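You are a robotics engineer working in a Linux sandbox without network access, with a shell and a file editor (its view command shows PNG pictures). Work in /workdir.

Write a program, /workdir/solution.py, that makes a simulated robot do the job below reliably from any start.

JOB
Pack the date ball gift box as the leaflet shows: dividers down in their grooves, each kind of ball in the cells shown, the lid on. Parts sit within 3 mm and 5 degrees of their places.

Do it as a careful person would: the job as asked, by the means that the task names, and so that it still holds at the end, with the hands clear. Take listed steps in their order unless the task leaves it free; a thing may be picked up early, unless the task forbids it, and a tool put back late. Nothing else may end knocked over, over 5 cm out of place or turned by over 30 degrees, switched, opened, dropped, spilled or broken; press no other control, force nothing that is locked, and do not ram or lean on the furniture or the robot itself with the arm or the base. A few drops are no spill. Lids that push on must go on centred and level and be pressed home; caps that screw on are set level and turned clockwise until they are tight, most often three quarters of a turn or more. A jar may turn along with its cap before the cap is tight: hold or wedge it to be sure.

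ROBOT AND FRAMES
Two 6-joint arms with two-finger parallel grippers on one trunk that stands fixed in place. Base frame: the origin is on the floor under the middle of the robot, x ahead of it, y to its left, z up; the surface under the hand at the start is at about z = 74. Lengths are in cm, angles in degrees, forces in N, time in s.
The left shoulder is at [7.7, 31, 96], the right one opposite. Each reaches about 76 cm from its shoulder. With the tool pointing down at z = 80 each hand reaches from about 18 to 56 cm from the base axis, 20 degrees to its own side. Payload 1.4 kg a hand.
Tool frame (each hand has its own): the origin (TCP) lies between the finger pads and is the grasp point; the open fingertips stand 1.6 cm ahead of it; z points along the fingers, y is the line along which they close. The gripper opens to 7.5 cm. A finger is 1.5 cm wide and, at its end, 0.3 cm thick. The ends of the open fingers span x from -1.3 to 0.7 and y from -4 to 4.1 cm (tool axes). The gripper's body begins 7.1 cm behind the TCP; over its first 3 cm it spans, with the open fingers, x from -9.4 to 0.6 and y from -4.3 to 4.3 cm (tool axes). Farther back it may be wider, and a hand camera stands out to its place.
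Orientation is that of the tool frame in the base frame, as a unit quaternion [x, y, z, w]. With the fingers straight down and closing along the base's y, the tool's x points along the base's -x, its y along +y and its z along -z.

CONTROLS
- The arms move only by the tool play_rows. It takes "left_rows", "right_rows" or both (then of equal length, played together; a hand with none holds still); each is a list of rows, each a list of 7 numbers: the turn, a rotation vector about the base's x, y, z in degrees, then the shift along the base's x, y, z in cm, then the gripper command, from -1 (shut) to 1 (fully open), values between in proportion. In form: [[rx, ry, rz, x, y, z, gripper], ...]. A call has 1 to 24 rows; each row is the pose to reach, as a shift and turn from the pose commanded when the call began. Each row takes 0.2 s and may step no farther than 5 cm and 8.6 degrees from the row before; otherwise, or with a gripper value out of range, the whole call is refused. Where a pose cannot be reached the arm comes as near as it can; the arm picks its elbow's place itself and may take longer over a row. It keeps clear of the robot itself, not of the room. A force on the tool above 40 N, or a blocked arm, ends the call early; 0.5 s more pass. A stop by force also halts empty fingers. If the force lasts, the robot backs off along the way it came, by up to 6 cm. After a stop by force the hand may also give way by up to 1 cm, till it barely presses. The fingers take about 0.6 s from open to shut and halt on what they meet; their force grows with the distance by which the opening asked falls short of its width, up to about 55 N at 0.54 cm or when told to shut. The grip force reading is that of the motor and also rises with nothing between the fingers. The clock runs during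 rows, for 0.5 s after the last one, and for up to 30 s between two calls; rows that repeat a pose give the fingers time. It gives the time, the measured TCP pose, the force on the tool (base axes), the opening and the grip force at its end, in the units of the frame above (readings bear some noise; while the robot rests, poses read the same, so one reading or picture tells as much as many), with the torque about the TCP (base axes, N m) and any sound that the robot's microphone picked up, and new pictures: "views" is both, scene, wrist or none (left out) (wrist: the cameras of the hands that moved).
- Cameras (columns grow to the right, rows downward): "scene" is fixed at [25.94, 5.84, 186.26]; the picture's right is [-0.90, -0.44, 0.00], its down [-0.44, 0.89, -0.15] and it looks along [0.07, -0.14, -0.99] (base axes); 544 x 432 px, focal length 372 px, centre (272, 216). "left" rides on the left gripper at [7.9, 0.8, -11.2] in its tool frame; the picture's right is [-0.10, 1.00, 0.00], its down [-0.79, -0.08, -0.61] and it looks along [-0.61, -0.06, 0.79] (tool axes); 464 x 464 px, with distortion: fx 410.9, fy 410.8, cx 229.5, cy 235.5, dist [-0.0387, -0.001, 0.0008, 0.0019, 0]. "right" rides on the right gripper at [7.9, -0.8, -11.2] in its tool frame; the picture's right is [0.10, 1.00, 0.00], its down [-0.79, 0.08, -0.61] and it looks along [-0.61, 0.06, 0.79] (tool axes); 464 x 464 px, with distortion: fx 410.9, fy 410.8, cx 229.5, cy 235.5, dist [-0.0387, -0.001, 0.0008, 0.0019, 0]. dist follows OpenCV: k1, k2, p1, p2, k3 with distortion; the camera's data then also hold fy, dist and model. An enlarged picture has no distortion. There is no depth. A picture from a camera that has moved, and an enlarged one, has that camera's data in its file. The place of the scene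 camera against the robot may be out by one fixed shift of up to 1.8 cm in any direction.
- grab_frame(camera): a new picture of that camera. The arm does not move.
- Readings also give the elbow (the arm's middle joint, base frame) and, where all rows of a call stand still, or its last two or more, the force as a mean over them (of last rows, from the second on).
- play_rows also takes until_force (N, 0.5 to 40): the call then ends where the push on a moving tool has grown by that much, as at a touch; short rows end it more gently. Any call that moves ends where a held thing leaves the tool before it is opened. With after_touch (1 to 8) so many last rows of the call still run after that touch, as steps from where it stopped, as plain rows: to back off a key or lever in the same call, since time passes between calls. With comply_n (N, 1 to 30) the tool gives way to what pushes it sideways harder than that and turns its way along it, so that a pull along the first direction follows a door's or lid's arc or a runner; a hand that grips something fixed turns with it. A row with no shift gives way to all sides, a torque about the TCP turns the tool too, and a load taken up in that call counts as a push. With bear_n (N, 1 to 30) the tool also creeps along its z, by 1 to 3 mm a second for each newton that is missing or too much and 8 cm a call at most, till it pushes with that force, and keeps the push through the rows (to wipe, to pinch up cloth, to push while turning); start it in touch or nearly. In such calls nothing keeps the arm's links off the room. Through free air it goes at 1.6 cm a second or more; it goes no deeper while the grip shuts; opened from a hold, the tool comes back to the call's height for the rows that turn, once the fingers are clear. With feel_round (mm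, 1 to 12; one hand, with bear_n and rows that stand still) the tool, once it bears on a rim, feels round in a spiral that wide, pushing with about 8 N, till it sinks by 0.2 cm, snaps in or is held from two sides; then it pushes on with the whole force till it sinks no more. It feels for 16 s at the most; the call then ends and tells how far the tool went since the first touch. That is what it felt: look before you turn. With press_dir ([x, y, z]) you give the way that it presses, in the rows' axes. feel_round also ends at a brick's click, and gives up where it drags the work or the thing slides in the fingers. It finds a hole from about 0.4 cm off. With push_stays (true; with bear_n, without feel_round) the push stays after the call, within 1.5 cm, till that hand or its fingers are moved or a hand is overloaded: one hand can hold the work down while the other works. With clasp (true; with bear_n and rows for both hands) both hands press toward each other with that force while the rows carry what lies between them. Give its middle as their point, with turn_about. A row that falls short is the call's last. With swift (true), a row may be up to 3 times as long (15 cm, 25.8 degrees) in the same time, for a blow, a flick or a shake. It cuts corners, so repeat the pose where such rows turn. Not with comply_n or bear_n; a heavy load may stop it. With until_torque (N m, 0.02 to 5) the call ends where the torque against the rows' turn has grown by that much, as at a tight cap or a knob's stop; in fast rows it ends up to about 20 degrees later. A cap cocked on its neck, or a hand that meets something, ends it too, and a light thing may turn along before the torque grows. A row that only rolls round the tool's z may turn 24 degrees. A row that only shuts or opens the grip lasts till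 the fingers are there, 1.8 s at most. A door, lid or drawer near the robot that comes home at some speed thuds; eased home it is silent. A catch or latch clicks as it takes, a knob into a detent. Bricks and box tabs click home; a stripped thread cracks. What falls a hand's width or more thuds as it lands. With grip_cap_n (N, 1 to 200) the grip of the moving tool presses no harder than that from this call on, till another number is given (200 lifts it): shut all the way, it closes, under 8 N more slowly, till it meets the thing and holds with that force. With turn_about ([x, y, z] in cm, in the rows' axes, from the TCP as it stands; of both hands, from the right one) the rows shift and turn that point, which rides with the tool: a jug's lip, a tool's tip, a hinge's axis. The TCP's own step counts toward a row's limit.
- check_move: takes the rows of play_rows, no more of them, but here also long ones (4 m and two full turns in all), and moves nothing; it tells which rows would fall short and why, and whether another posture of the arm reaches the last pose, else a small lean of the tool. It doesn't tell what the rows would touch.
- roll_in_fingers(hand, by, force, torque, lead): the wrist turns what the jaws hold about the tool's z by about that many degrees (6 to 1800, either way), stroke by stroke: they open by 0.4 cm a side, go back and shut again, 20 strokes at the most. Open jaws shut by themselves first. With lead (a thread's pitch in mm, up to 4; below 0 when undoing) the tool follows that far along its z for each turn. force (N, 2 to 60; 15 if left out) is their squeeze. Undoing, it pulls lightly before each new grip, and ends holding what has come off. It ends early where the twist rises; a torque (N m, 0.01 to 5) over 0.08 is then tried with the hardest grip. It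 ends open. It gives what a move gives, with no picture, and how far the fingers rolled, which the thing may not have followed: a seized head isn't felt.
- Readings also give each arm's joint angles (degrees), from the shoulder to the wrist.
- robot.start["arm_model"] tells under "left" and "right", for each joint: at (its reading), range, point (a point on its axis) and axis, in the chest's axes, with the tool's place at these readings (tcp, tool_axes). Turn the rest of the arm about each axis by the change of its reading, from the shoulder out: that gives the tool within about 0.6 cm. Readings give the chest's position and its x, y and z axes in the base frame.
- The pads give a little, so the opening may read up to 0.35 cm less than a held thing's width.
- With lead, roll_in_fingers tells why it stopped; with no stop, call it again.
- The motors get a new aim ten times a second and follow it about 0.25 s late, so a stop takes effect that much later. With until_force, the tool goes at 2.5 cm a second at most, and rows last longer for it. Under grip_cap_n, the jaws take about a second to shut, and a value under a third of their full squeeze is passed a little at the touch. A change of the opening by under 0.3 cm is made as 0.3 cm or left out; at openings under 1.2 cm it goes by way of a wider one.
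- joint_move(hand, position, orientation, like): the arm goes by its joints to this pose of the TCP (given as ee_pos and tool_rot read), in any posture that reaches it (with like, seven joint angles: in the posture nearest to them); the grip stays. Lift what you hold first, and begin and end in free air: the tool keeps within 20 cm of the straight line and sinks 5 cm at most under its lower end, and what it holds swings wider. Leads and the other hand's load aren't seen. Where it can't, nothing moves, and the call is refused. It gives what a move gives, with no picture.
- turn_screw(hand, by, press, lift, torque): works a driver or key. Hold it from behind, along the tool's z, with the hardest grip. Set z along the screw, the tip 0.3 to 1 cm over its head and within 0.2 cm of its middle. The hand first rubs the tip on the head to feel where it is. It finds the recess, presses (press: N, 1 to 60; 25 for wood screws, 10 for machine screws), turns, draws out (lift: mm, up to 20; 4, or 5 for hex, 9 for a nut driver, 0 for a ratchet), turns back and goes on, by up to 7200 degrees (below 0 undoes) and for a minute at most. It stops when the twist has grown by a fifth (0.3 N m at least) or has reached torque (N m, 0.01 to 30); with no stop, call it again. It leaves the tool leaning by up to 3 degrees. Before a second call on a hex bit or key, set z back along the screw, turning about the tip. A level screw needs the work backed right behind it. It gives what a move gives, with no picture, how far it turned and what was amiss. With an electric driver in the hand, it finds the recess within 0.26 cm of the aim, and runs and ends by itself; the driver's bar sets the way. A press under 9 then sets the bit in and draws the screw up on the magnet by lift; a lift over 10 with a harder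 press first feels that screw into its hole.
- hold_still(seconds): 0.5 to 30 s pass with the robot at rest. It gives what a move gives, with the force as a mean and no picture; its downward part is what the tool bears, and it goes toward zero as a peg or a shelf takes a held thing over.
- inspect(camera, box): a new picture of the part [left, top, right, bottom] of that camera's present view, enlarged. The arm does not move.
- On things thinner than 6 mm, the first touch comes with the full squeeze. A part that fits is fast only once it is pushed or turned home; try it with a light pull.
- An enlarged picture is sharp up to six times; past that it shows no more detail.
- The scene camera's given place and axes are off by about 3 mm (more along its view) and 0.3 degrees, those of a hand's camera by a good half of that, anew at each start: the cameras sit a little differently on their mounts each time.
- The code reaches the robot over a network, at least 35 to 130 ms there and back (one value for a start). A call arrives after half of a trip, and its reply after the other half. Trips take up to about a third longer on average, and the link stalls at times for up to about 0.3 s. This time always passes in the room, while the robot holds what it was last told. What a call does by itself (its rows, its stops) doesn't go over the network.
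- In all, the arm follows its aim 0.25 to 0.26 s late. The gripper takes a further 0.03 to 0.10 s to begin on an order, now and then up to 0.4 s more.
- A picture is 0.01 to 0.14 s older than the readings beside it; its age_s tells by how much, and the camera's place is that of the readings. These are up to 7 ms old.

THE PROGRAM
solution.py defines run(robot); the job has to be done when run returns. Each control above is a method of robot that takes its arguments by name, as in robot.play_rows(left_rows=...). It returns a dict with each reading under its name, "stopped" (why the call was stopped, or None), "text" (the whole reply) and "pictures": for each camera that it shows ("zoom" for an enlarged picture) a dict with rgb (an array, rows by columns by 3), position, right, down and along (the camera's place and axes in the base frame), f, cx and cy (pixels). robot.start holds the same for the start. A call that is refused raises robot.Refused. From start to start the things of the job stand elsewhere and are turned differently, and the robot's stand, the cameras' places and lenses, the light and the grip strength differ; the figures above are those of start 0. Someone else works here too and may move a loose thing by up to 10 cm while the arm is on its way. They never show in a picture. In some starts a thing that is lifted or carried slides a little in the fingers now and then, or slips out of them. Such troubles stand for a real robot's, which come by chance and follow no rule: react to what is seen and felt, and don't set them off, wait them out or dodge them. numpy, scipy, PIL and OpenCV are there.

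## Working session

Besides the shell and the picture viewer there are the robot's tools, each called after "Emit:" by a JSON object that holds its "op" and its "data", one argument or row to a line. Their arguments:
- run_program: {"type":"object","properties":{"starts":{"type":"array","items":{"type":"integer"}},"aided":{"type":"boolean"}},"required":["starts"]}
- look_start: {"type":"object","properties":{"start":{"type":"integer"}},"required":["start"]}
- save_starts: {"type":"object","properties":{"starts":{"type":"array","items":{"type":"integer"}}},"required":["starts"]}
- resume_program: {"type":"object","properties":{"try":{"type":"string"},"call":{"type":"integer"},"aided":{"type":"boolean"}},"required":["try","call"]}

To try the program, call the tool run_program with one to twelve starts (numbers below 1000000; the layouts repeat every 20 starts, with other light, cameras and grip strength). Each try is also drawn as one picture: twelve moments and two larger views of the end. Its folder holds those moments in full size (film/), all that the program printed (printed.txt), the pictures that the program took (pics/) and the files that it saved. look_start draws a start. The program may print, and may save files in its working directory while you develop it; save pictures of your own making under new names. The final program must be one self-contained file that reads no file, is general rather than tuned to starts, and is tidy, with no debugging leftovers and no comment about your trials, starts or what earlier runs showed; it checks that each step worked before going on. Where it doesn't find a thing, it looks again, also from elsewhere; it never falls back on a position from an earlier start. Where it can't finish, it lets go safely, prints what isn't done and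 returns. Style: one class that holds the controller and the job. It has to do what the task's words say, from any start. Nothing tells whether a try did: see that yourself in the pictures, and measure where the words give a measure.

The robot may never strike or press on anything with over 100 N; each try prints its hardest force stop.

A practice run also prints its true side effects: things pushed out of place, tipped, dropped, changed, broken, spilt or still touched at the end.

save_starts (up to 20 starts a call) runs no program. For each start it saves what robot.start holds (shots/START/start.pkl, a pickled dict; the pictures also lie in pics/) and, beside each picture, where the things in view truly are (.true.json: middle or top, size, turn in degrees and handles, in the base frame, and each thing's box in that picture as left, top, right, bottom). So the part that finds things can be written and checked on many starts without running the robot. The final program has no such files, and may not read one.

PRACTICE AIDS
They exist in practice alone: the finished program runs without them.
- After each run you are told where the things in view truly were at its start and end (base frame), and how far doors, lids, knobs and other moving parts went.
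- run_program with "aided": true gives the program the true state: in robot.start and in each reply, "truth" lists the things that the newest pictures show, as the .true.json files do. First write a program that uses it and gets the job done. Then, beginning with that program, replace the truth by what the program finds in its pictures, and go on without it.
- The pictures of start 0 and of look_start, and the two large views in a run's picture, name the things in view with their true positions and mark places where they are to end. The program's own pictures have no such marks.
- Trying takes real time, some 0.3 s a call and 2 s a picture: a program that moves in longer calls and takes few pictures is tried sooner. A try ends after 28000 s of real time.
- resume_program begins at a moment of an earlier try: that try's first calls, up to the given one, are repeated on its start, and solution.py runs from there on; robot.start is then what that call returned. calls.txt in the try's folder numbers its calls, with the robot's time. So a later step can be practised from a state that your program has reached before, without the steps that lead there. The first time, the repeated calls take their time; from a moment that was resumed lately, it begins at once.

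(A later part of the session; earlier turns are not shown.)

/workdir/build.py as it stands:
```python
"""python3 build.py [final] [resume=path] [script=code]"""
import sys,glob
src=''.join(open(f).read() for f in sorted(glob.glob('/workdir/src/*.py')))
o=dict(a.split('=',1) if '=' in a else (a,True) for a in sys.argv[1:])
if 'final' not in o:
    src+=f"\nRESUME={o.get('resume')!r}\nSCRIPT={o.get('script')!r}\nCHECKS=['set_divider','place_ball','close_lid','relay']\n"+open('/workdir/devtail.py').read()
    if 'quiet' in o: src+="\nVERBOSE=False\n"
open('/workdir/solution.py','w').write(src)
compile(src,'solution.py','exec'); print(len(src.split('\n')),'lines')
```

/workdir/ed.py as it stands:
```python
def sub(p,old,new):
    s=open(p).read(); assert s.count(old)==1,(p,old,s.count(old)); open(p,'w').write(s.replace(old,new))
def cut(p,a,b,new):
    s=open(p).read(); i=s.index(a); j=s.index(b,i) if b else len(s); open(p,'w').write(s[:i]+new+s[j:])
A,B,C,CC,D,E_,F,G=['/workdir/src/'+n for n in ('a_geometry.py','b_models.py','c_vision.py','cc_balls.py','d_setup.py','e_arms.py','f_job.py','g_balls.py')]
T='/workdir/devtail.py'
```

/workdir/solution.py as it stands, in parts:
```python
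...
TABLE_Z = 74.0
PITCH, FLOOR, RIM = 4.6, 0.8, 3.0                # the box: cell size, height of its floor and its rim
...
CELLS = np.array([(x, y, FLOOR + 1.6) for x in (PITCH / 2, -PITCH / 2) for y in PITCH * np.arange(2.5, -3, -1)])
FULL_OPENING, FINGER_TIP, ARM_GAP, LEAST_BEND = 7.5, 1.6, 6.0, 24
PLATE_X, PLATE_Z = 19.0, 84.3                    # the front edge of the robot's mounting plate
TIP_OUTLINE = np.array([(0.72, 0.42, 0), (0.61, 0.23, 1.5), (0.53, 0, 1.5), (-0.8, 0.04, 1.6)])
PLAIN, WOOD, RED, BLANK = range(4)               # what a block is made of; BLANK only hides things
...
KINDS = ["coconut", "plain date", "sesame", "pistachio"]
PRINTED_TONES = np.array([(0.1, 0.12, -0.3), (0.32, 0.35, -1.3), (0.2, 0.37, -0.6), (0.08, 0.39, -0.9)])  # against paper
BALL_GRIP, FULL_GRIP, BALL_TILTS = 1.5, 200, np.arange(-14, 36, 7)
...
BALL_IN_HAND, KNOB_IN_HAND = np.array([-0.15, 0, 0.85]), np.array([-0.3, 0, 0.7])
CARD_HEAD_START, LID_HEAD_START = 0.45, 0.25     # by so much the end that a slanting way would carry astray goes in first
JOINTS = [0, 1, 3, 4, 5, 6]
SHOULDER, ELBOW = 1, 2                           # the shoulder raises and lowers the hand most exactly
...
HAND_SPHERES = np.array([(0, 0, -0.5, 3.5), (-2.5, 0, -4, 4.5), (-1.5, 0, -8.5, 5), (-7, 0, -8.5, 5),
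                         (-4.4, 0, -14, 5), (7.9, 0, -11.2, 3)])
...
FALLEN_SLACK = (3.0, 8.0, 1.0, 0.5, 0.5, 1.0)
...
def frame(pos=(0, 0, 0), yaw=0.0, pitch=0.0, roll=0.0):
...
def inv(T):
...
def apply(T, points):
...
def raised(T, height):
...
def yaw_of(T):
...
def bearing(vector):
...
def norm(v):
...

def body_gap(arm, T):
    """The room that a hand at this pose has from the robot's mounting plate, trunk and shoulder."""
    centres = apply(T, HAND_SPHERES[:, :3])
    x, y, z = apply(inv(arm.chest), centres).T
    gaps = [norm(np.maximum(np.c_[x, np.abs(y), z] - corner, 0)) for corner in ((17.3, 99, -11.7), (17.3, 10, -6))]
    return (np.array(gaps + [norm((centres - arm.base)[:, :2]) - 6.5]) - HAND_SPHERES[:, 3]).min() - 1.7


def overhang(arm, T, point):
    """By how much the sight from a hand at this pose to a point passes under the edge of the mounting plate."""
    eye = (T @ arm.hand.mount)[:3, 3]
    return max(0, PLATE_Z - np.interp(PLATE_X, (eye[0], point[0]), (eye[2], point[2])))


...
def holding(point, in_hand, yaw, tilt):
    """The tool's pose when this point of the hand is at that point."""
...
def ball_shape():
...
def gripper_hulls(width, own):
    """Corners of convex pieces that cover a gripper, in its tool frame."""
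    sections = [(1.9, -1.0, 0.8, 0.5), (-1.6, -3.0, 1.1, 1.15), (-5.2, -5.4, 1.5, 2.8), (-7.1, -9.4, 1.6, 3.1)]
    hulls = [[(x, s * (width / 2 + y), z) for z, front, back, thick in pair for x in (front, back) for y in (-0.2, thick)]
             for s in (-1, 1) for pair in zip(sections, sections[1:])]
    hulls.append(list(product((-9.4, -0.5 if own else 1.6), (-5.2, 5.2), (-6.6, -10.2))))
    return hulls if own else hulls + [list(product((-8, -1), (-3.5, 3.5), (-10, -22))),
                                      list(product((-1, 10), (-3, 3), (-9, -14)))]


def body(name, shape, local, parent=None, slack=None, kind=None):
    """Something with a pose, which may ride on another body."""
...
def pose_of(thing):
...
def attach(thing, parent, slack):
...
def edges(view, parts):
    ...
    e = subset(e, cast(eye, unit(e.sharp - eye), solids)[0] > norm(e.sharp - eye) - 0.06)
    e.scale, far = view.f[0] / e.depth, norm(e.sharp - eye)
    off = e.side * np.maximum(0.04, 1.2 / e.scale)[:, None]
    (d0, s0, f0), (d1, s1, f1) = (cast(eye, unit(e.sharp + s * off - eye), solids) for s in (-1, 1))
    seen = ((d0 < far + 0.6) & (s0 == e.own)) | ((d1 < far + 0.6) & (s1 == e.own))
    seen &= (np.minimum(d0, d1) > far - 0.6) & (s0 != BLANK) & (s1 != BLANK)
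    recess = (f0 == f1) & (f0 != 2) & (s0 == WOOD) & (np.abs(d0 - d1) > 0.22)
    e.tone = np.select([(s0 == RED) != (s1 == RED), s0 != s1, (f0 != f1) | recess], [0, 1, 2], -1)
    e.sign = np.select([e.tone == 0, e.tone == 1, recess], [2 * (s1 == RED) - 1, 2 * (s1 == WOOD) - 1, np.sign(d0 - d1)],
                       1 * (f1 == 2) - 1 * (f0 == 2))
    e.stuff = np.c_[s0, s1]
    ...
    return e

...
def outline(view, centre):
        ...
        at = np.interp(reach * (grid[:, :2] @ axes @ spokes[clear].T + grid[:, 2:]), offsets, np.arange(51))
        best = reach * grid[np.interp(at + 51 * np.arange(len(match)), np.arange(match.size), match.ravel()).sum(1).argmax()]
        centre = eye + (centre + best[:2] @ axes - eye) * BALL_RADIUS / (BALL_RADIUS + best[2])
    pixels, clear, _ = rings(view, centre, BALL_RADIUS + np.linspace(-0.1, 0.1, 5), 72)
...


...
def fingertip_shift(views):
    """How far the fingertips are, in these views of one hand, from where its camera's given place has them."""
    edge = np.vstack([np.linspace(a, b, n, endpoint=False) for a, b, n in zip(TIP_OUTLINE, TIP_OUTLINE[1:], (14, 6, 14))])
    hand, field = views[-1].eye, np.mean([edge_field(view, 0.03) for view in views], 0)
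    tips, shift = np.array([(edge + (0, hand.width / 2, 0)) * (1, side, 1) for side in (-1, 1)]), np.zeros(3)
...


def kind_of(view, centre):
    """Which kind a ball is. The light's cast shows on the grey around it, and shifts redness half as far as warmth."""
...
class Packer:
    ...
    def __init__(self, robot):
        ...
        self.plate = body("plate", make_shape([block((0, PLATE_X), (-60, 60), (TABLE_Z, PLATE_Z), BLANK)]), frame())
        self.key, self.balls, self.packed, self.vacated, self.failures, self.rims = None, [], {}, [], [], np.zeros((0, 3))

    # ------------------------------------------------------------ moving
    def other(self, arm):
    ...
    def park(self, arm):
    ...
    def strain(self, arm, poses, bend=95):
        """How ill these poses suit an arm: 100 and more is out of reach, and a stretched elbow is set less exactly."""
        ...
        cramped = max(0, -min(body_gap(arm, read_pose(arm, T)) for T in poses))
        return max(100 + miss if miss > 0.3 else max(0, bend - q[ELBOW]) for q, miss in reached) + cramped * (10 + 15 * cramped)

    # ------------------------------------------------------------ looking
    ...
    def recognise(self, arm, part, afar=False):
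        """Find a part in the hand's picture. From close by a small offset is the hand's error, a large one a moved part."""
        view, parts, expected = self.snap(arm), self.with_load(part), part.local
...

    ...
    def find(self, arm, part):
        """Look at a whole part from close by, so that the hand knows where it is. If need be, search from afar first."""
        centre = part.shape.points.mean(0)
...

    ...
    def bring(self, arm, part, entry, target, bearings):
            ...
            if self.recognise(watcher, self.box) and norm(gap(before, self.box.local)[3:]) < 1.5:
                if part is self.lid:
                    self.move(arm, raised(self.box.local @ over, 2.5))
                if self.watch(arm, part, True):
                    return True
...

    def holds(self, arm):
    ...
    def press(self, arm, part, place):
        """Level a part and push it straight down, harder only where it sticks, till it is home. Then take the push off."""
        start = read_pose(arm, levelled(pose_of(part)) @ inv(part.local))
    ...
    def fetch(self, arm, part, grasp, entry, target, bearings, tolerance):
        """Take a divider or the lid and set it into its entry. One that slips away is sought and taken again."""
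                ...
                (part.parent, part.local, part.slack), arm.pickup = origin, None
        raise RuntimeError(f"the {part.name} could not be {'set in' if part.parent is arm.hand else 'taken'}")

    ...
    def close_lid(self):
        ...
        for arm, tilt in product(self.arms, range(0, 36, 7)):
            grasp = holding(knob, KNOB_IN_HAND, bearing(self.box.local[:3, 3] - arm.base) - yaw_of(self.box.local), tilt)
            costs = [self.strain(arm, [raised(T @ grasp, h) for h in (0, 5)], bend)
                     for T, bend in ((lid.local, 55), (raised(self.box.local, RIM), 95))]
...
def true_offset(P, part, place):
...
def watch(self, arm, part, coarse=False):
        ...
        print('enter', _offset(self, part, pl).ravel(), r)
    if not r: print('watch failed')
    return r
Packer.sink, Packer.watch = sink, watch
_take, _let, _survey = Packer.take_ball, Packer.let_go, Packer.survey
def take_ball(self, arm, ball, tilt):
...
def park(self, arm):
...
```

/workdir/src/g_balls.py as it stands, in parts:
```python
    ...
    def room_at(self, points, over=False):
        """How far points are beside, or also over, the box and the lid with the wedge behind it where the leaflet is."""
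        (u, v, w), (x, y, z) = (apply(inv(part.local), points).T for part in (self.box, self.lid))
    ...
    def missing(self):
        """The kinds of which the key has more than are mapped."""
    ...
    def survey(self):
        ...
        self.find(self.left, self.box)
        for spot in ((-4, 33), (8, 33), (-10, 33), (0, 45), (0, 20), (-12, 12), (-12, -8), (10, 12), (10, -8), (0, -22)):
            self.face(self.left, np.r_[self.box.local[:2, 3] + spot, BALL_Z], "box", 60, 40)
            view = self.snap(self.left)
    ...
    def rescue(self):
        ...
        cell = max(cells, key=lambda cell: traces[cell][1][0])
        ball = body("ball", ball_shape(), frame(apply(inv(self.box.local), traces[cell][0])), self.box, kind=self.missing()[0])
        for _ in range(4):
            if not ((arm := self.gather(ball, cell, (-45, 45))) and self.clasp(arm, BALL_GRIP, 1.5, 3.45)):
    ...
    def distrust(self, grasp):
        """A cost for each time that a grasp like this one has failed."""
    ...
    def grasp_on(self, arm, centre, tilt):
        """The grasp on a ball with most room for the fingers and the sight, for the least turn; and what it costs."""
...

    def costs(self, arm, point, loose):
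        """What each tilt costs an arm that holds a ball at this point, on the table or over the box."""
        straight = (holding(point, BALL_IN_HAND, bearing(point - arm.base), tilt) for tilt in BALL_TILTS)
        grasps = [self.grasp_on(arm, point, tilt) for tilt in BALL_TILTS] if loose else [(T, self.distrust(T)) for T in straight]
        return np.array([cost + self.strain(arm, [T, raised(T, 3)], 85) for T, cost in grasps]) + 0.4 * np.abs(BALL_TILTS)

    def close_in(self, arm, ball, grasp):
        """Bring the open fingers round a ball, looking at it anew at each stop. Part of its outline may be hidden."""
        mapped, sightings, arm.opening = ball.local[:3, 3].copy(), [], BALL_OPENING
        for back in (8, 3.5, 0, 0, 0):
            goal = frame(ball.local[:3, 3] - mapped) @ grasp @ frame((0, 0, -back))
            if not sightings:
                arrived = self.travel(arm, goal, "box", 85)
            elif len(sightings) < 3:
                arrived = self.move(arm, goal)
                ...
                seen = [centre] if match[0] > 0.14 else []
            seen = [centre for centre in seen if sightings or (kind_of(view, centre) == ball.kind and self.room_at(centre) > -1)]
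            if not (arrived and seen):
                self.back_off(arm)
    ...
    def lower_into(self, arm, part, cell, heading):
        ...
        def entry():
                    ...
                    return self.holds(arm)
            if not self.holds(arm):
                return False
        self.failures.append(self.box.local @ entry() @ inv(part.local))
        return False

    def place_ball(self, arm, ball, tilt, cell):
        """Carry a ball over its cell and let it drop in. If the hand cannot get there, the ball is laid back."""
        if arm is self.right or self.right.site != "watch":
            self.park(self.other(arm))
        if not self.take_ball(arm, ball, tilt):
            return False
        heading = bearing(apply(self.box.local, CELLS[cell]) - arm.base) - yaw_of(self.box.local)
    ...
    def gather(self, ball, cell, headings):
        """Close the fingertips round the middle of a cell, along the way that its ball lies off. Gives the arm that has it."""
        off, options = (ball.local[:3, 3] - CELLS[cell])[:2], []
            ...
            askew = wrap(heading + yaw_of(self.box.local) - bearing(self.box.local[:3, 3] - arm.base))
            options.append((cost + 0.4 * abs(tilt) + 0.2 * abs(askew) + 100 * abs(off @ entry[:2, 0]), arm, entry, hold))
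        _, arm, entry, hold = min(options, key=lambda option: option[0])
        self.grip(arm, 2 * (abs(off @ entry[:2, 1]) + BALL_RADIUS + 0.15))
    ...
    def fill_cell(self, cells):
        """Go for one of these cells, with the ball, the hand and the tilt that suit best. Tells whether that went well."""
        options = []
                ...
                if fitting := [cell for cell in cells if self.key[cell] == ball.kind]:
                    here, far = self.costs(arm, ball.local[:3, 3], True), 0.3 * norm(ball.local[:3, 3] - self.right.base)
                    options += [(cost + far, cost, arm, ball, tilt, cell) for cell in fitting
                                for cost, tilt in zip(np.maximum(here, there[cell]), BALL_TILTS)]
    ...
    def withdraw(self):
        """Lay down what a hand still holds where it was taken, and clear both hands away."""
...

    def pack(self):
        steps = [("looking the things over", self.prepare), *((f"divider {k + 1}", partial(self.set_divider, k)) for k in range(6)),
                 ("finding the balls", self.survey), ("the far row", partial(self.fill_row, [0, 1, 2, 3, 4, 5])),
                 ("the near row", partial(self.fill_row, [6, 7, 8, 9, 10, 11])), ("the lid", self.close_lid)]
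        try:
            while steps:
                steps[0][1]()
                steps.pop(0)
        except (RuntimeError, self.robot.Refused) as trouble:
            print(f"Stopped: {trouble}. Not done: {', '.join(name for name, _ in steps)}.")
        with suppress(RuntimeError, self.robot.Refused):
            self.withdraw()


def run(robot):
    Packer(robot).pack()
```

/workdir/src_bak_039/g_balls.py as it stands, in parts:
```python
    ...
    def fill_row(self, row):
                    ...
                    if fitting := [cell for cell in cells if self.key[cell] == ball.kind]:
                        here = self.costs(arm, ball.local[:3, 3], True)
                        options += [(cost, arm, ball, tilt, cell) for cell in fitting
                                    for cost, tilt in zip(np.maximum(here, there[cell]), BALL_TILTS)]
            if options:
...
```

```bash
cd /workdir; cat > e5.py <<'EOF'
from ed import *
sub(A,"PRINTED_TONES = np.array([(0.1, 0.12, -0.3), (0.32, 0.35, -1.3), (0.2, 0.37, -0.6), (0.08, 0.39, -0.9)])  # against paper",
      "PRINTED_TONES = np.array([(0.1, 0.12, -0.3), (0.32, 0.35, -1.3),   # of each kind on the leaflet, against its paper\n                          (0.2, 0.37, -0.6), (0.08, 0.39, -0.9)])")
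sub(A,"# by so much the end that a slanting way would carry astray goes in first","# by so much one end goes in before the other")
sub(A,"PLATE_X, PLATE_Z = 19.0, 84.3                    # the front edge of the robot's mounting plate",
      "PLATE_X, PLATE_Z = 19.0, 84.3                    # the front edge of the robot's mounting plate\nTRUNK_HALF, TRUNK_Z, SHOULDER_RADIUS = 10.0, 90.0, 8.2")
cut(A,"def body_gap(","def overhang(",'''def body_gap(arm, T):
    """The room that a hand at this pose has from the robot's mounting plate, trunk and shoulder."""
    centres = apply(T, HAND_SPHERES[:, :3])
    x, y, z = apply(inv(arm.chest), centres).T
    gaps = [norm(np.maximum(np.c_[x, np.abs(y), z] - corner, 0)) for corner in BODY_CORNERS]
    return (np.array(gaps + [norm((centres - arm.base)[:, :2]) - SHOULDER_RADIUS]) - HAND_SPHERES[:, 3]).min() - BODY_GAP


''')
sub(A,"TRUNK_HALF, TRUNK_Z, SHOULDER_RADIUS = 10.0, 90.0, 8.2","BODY_CORNERS = (17.3, 99, -11.7), (17.3, 10, -6)  # of that plate and of the trunk, in the chest's axes\nSHOULDER_RADIUS, BODY_GAP, ARM_GAP = 6.5, 1.7, 6.0")
sub(A,"FULL_OPENING, FINGER_TIP, ARM_GAP, LEAST_BEND = 7.5, 1.6, 6.0, 24","FULL_OPENING, FINGER_TIP, LEAST_BEND = 7.5, 1.6, 24")
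sub(A,"    return (np.array(gaps + [norm((centres - arm.base)[:, :2]) - SHOULDER_RADIUS]) - HAND_SPHERES[:, 3]).min() - BODY_GAP",
      "    gaps.append(norm((centres - arm.base)[:, :2]) - SHOULDER_RADIUS)\n    return (np.array(gaps) - HAND_SPHERES[:, 3]).min() - BODY_GAP")
sub(B,'''    hulls = [[(x, s * (width / 2 + y), z) for z, front, back, thick in pair for x in (front, back) for y in (-0.2, thick)]
''','''    hulls = [[(x, s * (width / 2 + y), z) for z, *xs, thick in pair for x in xs for y in (-0.2, thick)]
''')
sub(C,'''    e.sign = np.select([e.tone == 0, e.tone == 1, recess], [2 * (s1 == RED) - 1, 2 * (s1 == WOOD) - 1, np.sign(d0 - d1)],
                       1 * (f1 == 2) - 1 * (f0 == 2))''','''    signs = [2 * (s1 == RED) - 1, 2 * (s1 == WOOD) - 1, np.sign(d0 - d1)]
    e.sign = np.select([e.tone == 0, e.tone == 1, recess], signs, 1 * (f1 == 2) - 1 * (f0 == 2))''')
sub(CC,'''        best = reach * grid[np.interp(at + 51 * np.arange(len(match)), np.arange(match.size), match.ravel()).sum(1).argmax()]
''','''        scores = np.interp(at + 51 * np.arange(len(match)), np.arange(match.size), match.ravel()).sum(1)
        best = reach * grid[scores.argmax()]
''')
sub(CC,'''    edge = np.vstack([np.linspace(a, b, n, endpoint=False) for a, b, n in zip(TIP_OUTLINE, TIP_OUTLINE[1:], (14, 6, 14))])
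''','''    sides = zip(TIP_OUTLINE, TIP_OUTLINE[1:], (14, 6, 14))
    edge = np.vstack([np.linspace(a, b, n, endpoint=False) for a, b, n in sides])
''')
sub(E_,'''        self.key, self.balls, self.packed, self.vacated, self.failures, self.rims = None, [], {}, [], [], np.zeros((0, 3))
''','''        self.key = None                 # the kind of ball for each cell
        self.balls, self.packed = [], {}
        self.rims = np.zeros((0, 3))    # points on the tray's rim, which the fingers keep off
        self.vacated = []               # spots where balls have lain
        self.failures = []              # poses of the hand that came to nothing
''')
sub(E_,'''        return max(100 + miss if miss > 0.3 else max(0, bend - q[ELBOW]) for q, miss in reached) + cramped * (10 + 15 * cramped)
''','''        stretched = max(100 + miss if miss > 0.3 else max(0, bend - q[ELBOW]) for q, miss in reached)
        return stretched + cramped * (10 + 15 * cramped)
''')
sub(E_,"Find a part in the hand's picture. From close by a small offset is the hand's error, a large one a moved part.","Find a part in the hand's picture. Close by, a small offset is the hand's error, a large one a moved part.")
sub(E_,"Look at a whole part from close by, so that the hand knows where it is. If need be, search from afar first.","Look at a whole part from close by, so that the hand knows where it is. If need be, search from afar.")
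sub(F,"Level a part and push it straight down, harder only where it sticks, till it is home. Then take the push off.","Level a part and push it down, harder only where it sticks, till it is home. Then take the push off.")
cut(F,"            if not self.holds(arm):\n                if part is self.lid:","        raise RuntimeError(f\"the {part.name} could not be {",'''            if not self.holds(arm):
                midway = (pose_of(part)[:2, 3] + origin[1][:2, 3]) / 2
                if part is self.lid:
                    origin = None, frame((*midway, TABLE_Z + 1.5)), FALLEN_SLACK
                (part.parent, part.local, part.slack), arm.pickup = origin, None
''')
sub(F,'''                midway = (pose_of(part)[:2, 3] + origin[1][:2, 3]) / 2
                if part is self.lid:
''','''                if part is self.lid:
                    midway = (pose_of(part)[:2, 3] + origin[1][:2, 3]) / 2
''')
sub(F,'''            grasp = holding(knob, KNOB_IN_HAND, bearing(self.box.local[:3, 3] - arm.base) - yaw_of(self.box.local), tilt)
''','''            heading = bearing(self.box.local[:3, 3] - arm.base) - yaw_of(self.box.local)
            grasp = holding(knob, KNOB_IN_HAND, heading, tilt)
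''')
sub(F,'''        self.park(self.other(arm))
        self.fetch(arm, lid, grasp, entry, (0, -3 * arm.side, RIM), arm.side * np.array([45, 60, 30, 75]), (0.1, 0.1, 0.2))
''','''        target, bearings = (0, -3 * arm.side, RIM), arm.side * np.array([45, 60, 30, 75])
        self.park(self.other(arm))
        self.fetch(arm, lid, grasp, entry, target, bearings, (0.1, 0.1, 0.2))
''')
sub(G,"How far points are beside, or also over, the box and the lid with the wedge behind it where the leaflet is.","How far points are beside, or also over, the box, the lid and the leaflet's wedge behind the lid.")
sub(G,'''        for spot in ((-4, 33), (8, 33), (-10, 33), (0, 45), (0, 20), (-12, 12), (-12, -8), (10, 12), (10, -8), (0, -22)):
''','''        for spot in SURVEY_SPOTS:
''')
sub(A,"CARD_HEAD_START, LID_HEAD_START =","SURVEY_SPOTS = [(-4, 33), (8, 33), (-10, 33), (0, 45), (0, 20),    # where to look for balls, counted from the box\n                (-12, 12), (-12, -8), (10, 12), (10, -8), (0, -22)]\nCARD_HEAD_START, LID_HEAD_START =")
sub(G,'''        ball = body("ball", ball_shape(), frame(apply(inv(self.box.local), traces[cell][0])), self.box, kind=self.missing()[0])
''','''        ball = body("ball", ball_shape(), inv(self.box.local) @ frame(traces[cell][0]), self.box, kind=self.missing()[0])
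''')
sub(G,"inv(self.box.local) @ frame(traces[cell][0]), self.box, kind=self.missing()[0])","frame(traces[cell][0]), kind=self.missing()[0])\n        attach(ball, self.box, None)")
cut(G,"    def costs(","    def close_in(",'''    def costs(self, arm, point, loose):
        """What each tilt costs an arm that holds a ball at this point, on the table or over the box."""
        costs = []
        for tilt in BALL_TILTS:
            straight = holding(point, BALL_IN_HAND, bearing(point - arm.base), tilt)
            grasp, cost = self.grasp_on(arm, point, tilt) if loose else (straight, self.distrust(straight))
            costs.append(cost + self.strain(arm, [grasp, raised(grasp, 3)], 85) + 0.4 * abs(tilt))
        return np.array(costs)

''')
sub(G,'''            seen = [centre for centre in seen if sightings or (kind_of(view, centre) == ball.kind and self.room_at(centre) > -1)]
''','''            if not sightings:
                seen = [centre for centre in seen if kind_of(view, centre) == ball.kind and self.room_at(centre) > -1]
''')
s=open(G).read(); open(G,'w').write(''.join(l for l in s.splitlines(True) if '#DEV' not in l))
sub(G,"Close the fingertips round the middle of a cell, along the way that its ball lies off. Gives the arm that has it.","Close the fingertips round a cell's middle, along the way that its ball lies off. Gives the arm used.")
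sub(G,'''            options.append((cost + 0.4 * abs(tilt) + 0.2 * abs(askew) + 100 * abs(off @ entry[:2, 0]), arm, entry, hold))
''','''            cost += 0.4 * abs(tilt) + 0.2 * abs(askew) + 100 * abs(off @ entry[:2, 0])
            options.append((cost, arm, entry, hold))
''')
sub(G,"Go for one of these cells, with the ball, the hand and the tilt that suit best. Tells whether that went well.","Go for one of these cells with the ball, hand and tilt that suit best. Tells whether that went well.")
sub(G,'''                    here, far = self.costs(arm, ball.local[:3, 3], True), 0.3 * norm(ball.local[:3, 3] - self.right.base)
''','''                    here = self.costs(arm, ball.local[:3, 3], True)
                    far = 0.3 * norm(ball.local[:3, 3] - self.right.base)
''')
cut(G,"    def pack(","def run(",'''    def pack(self):
        steps = [("looking the things over", self.prepare),
                 *((f"divider {k + 1}", partial(self.set_divider, k)) for k in range(6)),
                 ("finding the balls", self.survey),
                 ("the far row of balls", partial(self.fill_row, range(6))),
                 ("the near row of balls", partial(self.fill_row, range(6, 12))),
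                 ("the lid", self.close_lid)]
        try:
            while steps:
                steps[0][1]()
                steps.pop(0)
        except Exception as trouble:
            print(f"Stopped: {trouble}. Not done: {', '.join(name for name, _ in steps)}.")
        with suppress(RuntimeError, self.robot.Refused):
            self.withdraw()


''')
sub(T,"    if not r: print('watch failed')\n","    if not r: print('watch failed')\n    elif part.kind is not None and part.parent is self.box:\n        c = CELLS[norm(CELLS - part.local[:3, 3]).argmin()]; print('rests', part.share, part.local[:3, 3] - c, *true_offset(self, part, frame(c)))\n")
EOF
python3 e5.py; awk 'length>120 {print FILENAME":"FNR": "length": "$0}' src/*.py | cut -c5-; python3 build.py final; python3 -m pyflakes solution.py 2>&1 | head; sed -n 15,62p solution.py; grep -n "ball.local" src/g_balls.py | sed -n 1,12p
```

```text
1591 lines
python3.13: No module named pyflakes
from scipy.spatial.transform import Rotation as Rot

TABLE_Z = 74.0
PITCH, FLOOR, RIM = 4.6, 0.8, 3.0                # the box: cell size, height of its floor and its rim
CARD_HEIGHT, LONG_HALF, SHORT_HALF = 2.2, 14.0, 4.8
RACK_TOP, RACK_PITCH = 1.2, 3.09
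LID_HEIGHT, KNOB_HEIGHT, LID_REST = 4.0, 2.2, 0.9
BALL_RADIUS, BALL_Z = 1.66, TABLE_Z + 1.85       # a ball lies on the table or on the thin tray
CELLS = np.array([(x, y, FLOOR + 1.6) for x in (PITCH / 2, -PITCH / 2) for y in PITCH * np.arange(2.5, -3, -1)])
FULL_OPENING, FINGER_TIP, LEAST_BEND = 7.5, 1.6, 24
PLATE_X, PLATE_Z = 19.0, 84.3                    # the front edge of the robot's mounting plate
BODY_CORNERS = (17.3, 99, -11.7), (17.3, 10, -6)  # of that plate and of the trunk, in the chest's axes
SHOULDER_RADIUS, BODY_GAP, ARM_GAP = 6.5, 1.7, 6.0
TIP_OUTLINE = np.array([(0.72, 0.42, 0), (0.61, 0.23, 1.5), (0.53, 0, 1.5), (-0.8, 0.04, 1.6)])
PLAIN, WOOD, RED, BLANK = range(4)               # what a block is made of; BLANK only hides things
STEP_NEEDED = np.array([0.13, 0.10, 0.10])       # least step of redness, warmth, brightness at an edge
KINDS = ["coconut", "plain date", "sesame", "pistachio"]
PRINTED_TONES = np.array([(0.1, 0.12, -0.3), (0.32, 0.35, -1.3),   # of each kind on the leaflet, against its paper
                          (0.2, 0.37, -0.6), (0.08, 0.39, -0.9)])
BALL_GRIP, FULL_GRIP, BALL_TILTS = 1.5, 200, np.arange(-14, 36, 7)
BALL_OPENING, CAGE_OPENING = 4.8, 2.9            # round a loose ball; round the top of one that lies in its cell
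BALL_IN_HAND, KNOB_IN_HAND = np.array([-0.15, 0, 0.85]), np.array([-0.3, 0, 0.7])
SURVEY_SPOTS = [(-4, 33), (8, 33), (-10, 33), (0, 45), (0, 20),    # where to look for balls, counted from the box
                (-12, 12), (-12, -8), (10, 12), (10, -8), (0, -22)]
CARD_HEAD_START, LID_HEAD_START = 0.45, 0.25     # by so much one end goes in before the other
JOINTS = [0, 1, 3, 4, 5, 6]
SHOULDER, ELBOW = 1, 2                           # the shoulder raises and lowers the hand most exactly
JOINT_DRAG = np.array([0.22, 0.8, 0.48, 0.5, 0.55, 0.36])       # first guess of each joint's dead band
JOINT_SCATTER = np.array([0.07, 0.06, 0.13, 0.15, 0.13, 0.11])  # how exactly each joint can be set
JOINT_RUN_UP = np.array([0.3, 0.3, 0.4, 0.7, 0.6, 0.5])         # the shortest move that ends so exactly
JOINT_STIFFNESS = np.array([80, 80, 80, 10, 10, 10])            # N m per radian
HAND_SPHERES = np.array([(0, 0, -0.5, 3.5), (-2.5, 0, -4, 4.5), (-1.5, 0, -8.5, 5), (-7, 0, -8.5, 5),
                         (-4.4, 0, -14, 5), (7.9, 0, -11.2, 3)])
OPEN_FINGERS = np.linspace([(x, y, 1.6) for x in (-1, 0.8) for y in (-2.7, 2.7)],
                           [(x, y, -5.2) for x in (-5.4, 1.5) for y in (-4.5, 4.5)], 8).reshape(-1, 3)
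UP = np.array([0.0, 0.0, 1.0])

# How far a fit may move a body: turns about, then shifts along, its own axes.
HAND_SLACK = (2.0, 2.0, 2.0, 0.6, 0.6, 0.6)
RESTING_SLACK = (0.01, 0.01, 0.7, 0.3, 0.3, 0.005)
FALLEN_SLACK = (3.0, 8.0, 1.0, 0.5, 0.5, 1.0)
RACKED_SLACK = (10.0, 0.1, 0.6, 0.2, 0.06, 0.01)
SEATED_SLACK = (1.0, 0.1, 0.3, 0.07, 0.04, 0.02)
PINCHED_SLACK = (0.5, 3.0, 0.5, 0.4, 0.15, 0.4)
KNOB_SLACK = (1.5, 1.5, 2.0, 0.3, 0.3, 0.3)
GROOVED_SLACK = (1.0, 2.0, 0.3, 0.07, 0.06, 0.5)


61:            ball.local = frame(CELLS[cell])
64:                ball.parent, ball.local = arm.hand, frame((0, 0, FINGER_TIP))
75:        others = np.array([ball.local[:3, 3] for ball in self.loose() if norm(ball.local[:3, 3] - centre) > 1])
100:        mapped, sightings, arm.opening = ball.local[:3, 3].copy(), [], BALL_OPENING
102:            goal = frame(ball.local[:3, 3] - mapped) @ grasp @ frame((0, 0, -back))
107:            elif (np.abs(apply(inv(arm.hand.local), ball.local[:3, 3]) - BALL_IN_HAND) > 0.22).any():
112:            seen = spot_balls(view, ball.local[:3, 3], 1.5 if sightings else 6)
114:                centre, match = trace([view], ball.local[:3, 3], (0.6, 0.6, 0.15) if sightings else (1.6, 1.6, 0.15))
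121:            sightings.append((view.pose[:3, 3], min(seen, key=lambda centre: norm(centre - ball.local[:3, 3]))))
122:            ball.local[:3, 3] = pinpoint(np.r_[sightings[-1][1][:2], BALL_Z], (9, 9, 0.5), sightings)
127:        grasp = self.grasp_on(arm, ball.local[:3, 3], tilt)[0]
129:            spot = np.r_[apply(grasp, BALL_IN_HAND)[:2], ball.local[2, 3]]
```

```bash
cd /workdir; cat > lint.py <<'EOF'
import ast,builtins,re,collections
s=open('solution.py').read(); t=ast.parse(s)
stores={n.id for n in ast.walk(t) if isinstance(n,ast.Name) and isinstance(n.ctx,ast.Store)}|{n.name for n in ast.walk(t) if isinstance(n,(ast.FunctionDef,ast.ClassDef))}|{a.arg for a in ast.walk(t) if isinstance(a,ast.arg)}|{(a.asname or a.name) for n in ast.walk(t) if isinstance(n,(ast.Import,ast.ImportFrom)) for a in n.names}|{n.name for n in ast.walk(t) if isinstance(n,ast.ExceptHandler)}
loads={n.id for n in ast.walk(t) if isinstance(n,ast.Name) and isinstance(n.ctx,ast.Load)}; attrs={n.attr for n in ast.walk(t) if isinstance(n,ast.Attribute)}
print('undefined',loads-stores-set(dir(builtins))); print('unused',stores-loads-attrs)
print('prints',[l.strip() for l in s.split('\n') if 'print(' in l or 'truth' in l or 'open(' in l])
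EOF
python3 lint.py
```

```text
undefined set()
unused {'_', '__init__'}
prints ['print(f"Stopped: {trouble}. Not done: {\', \'.join(name for name, _ in steps)}.")']
```

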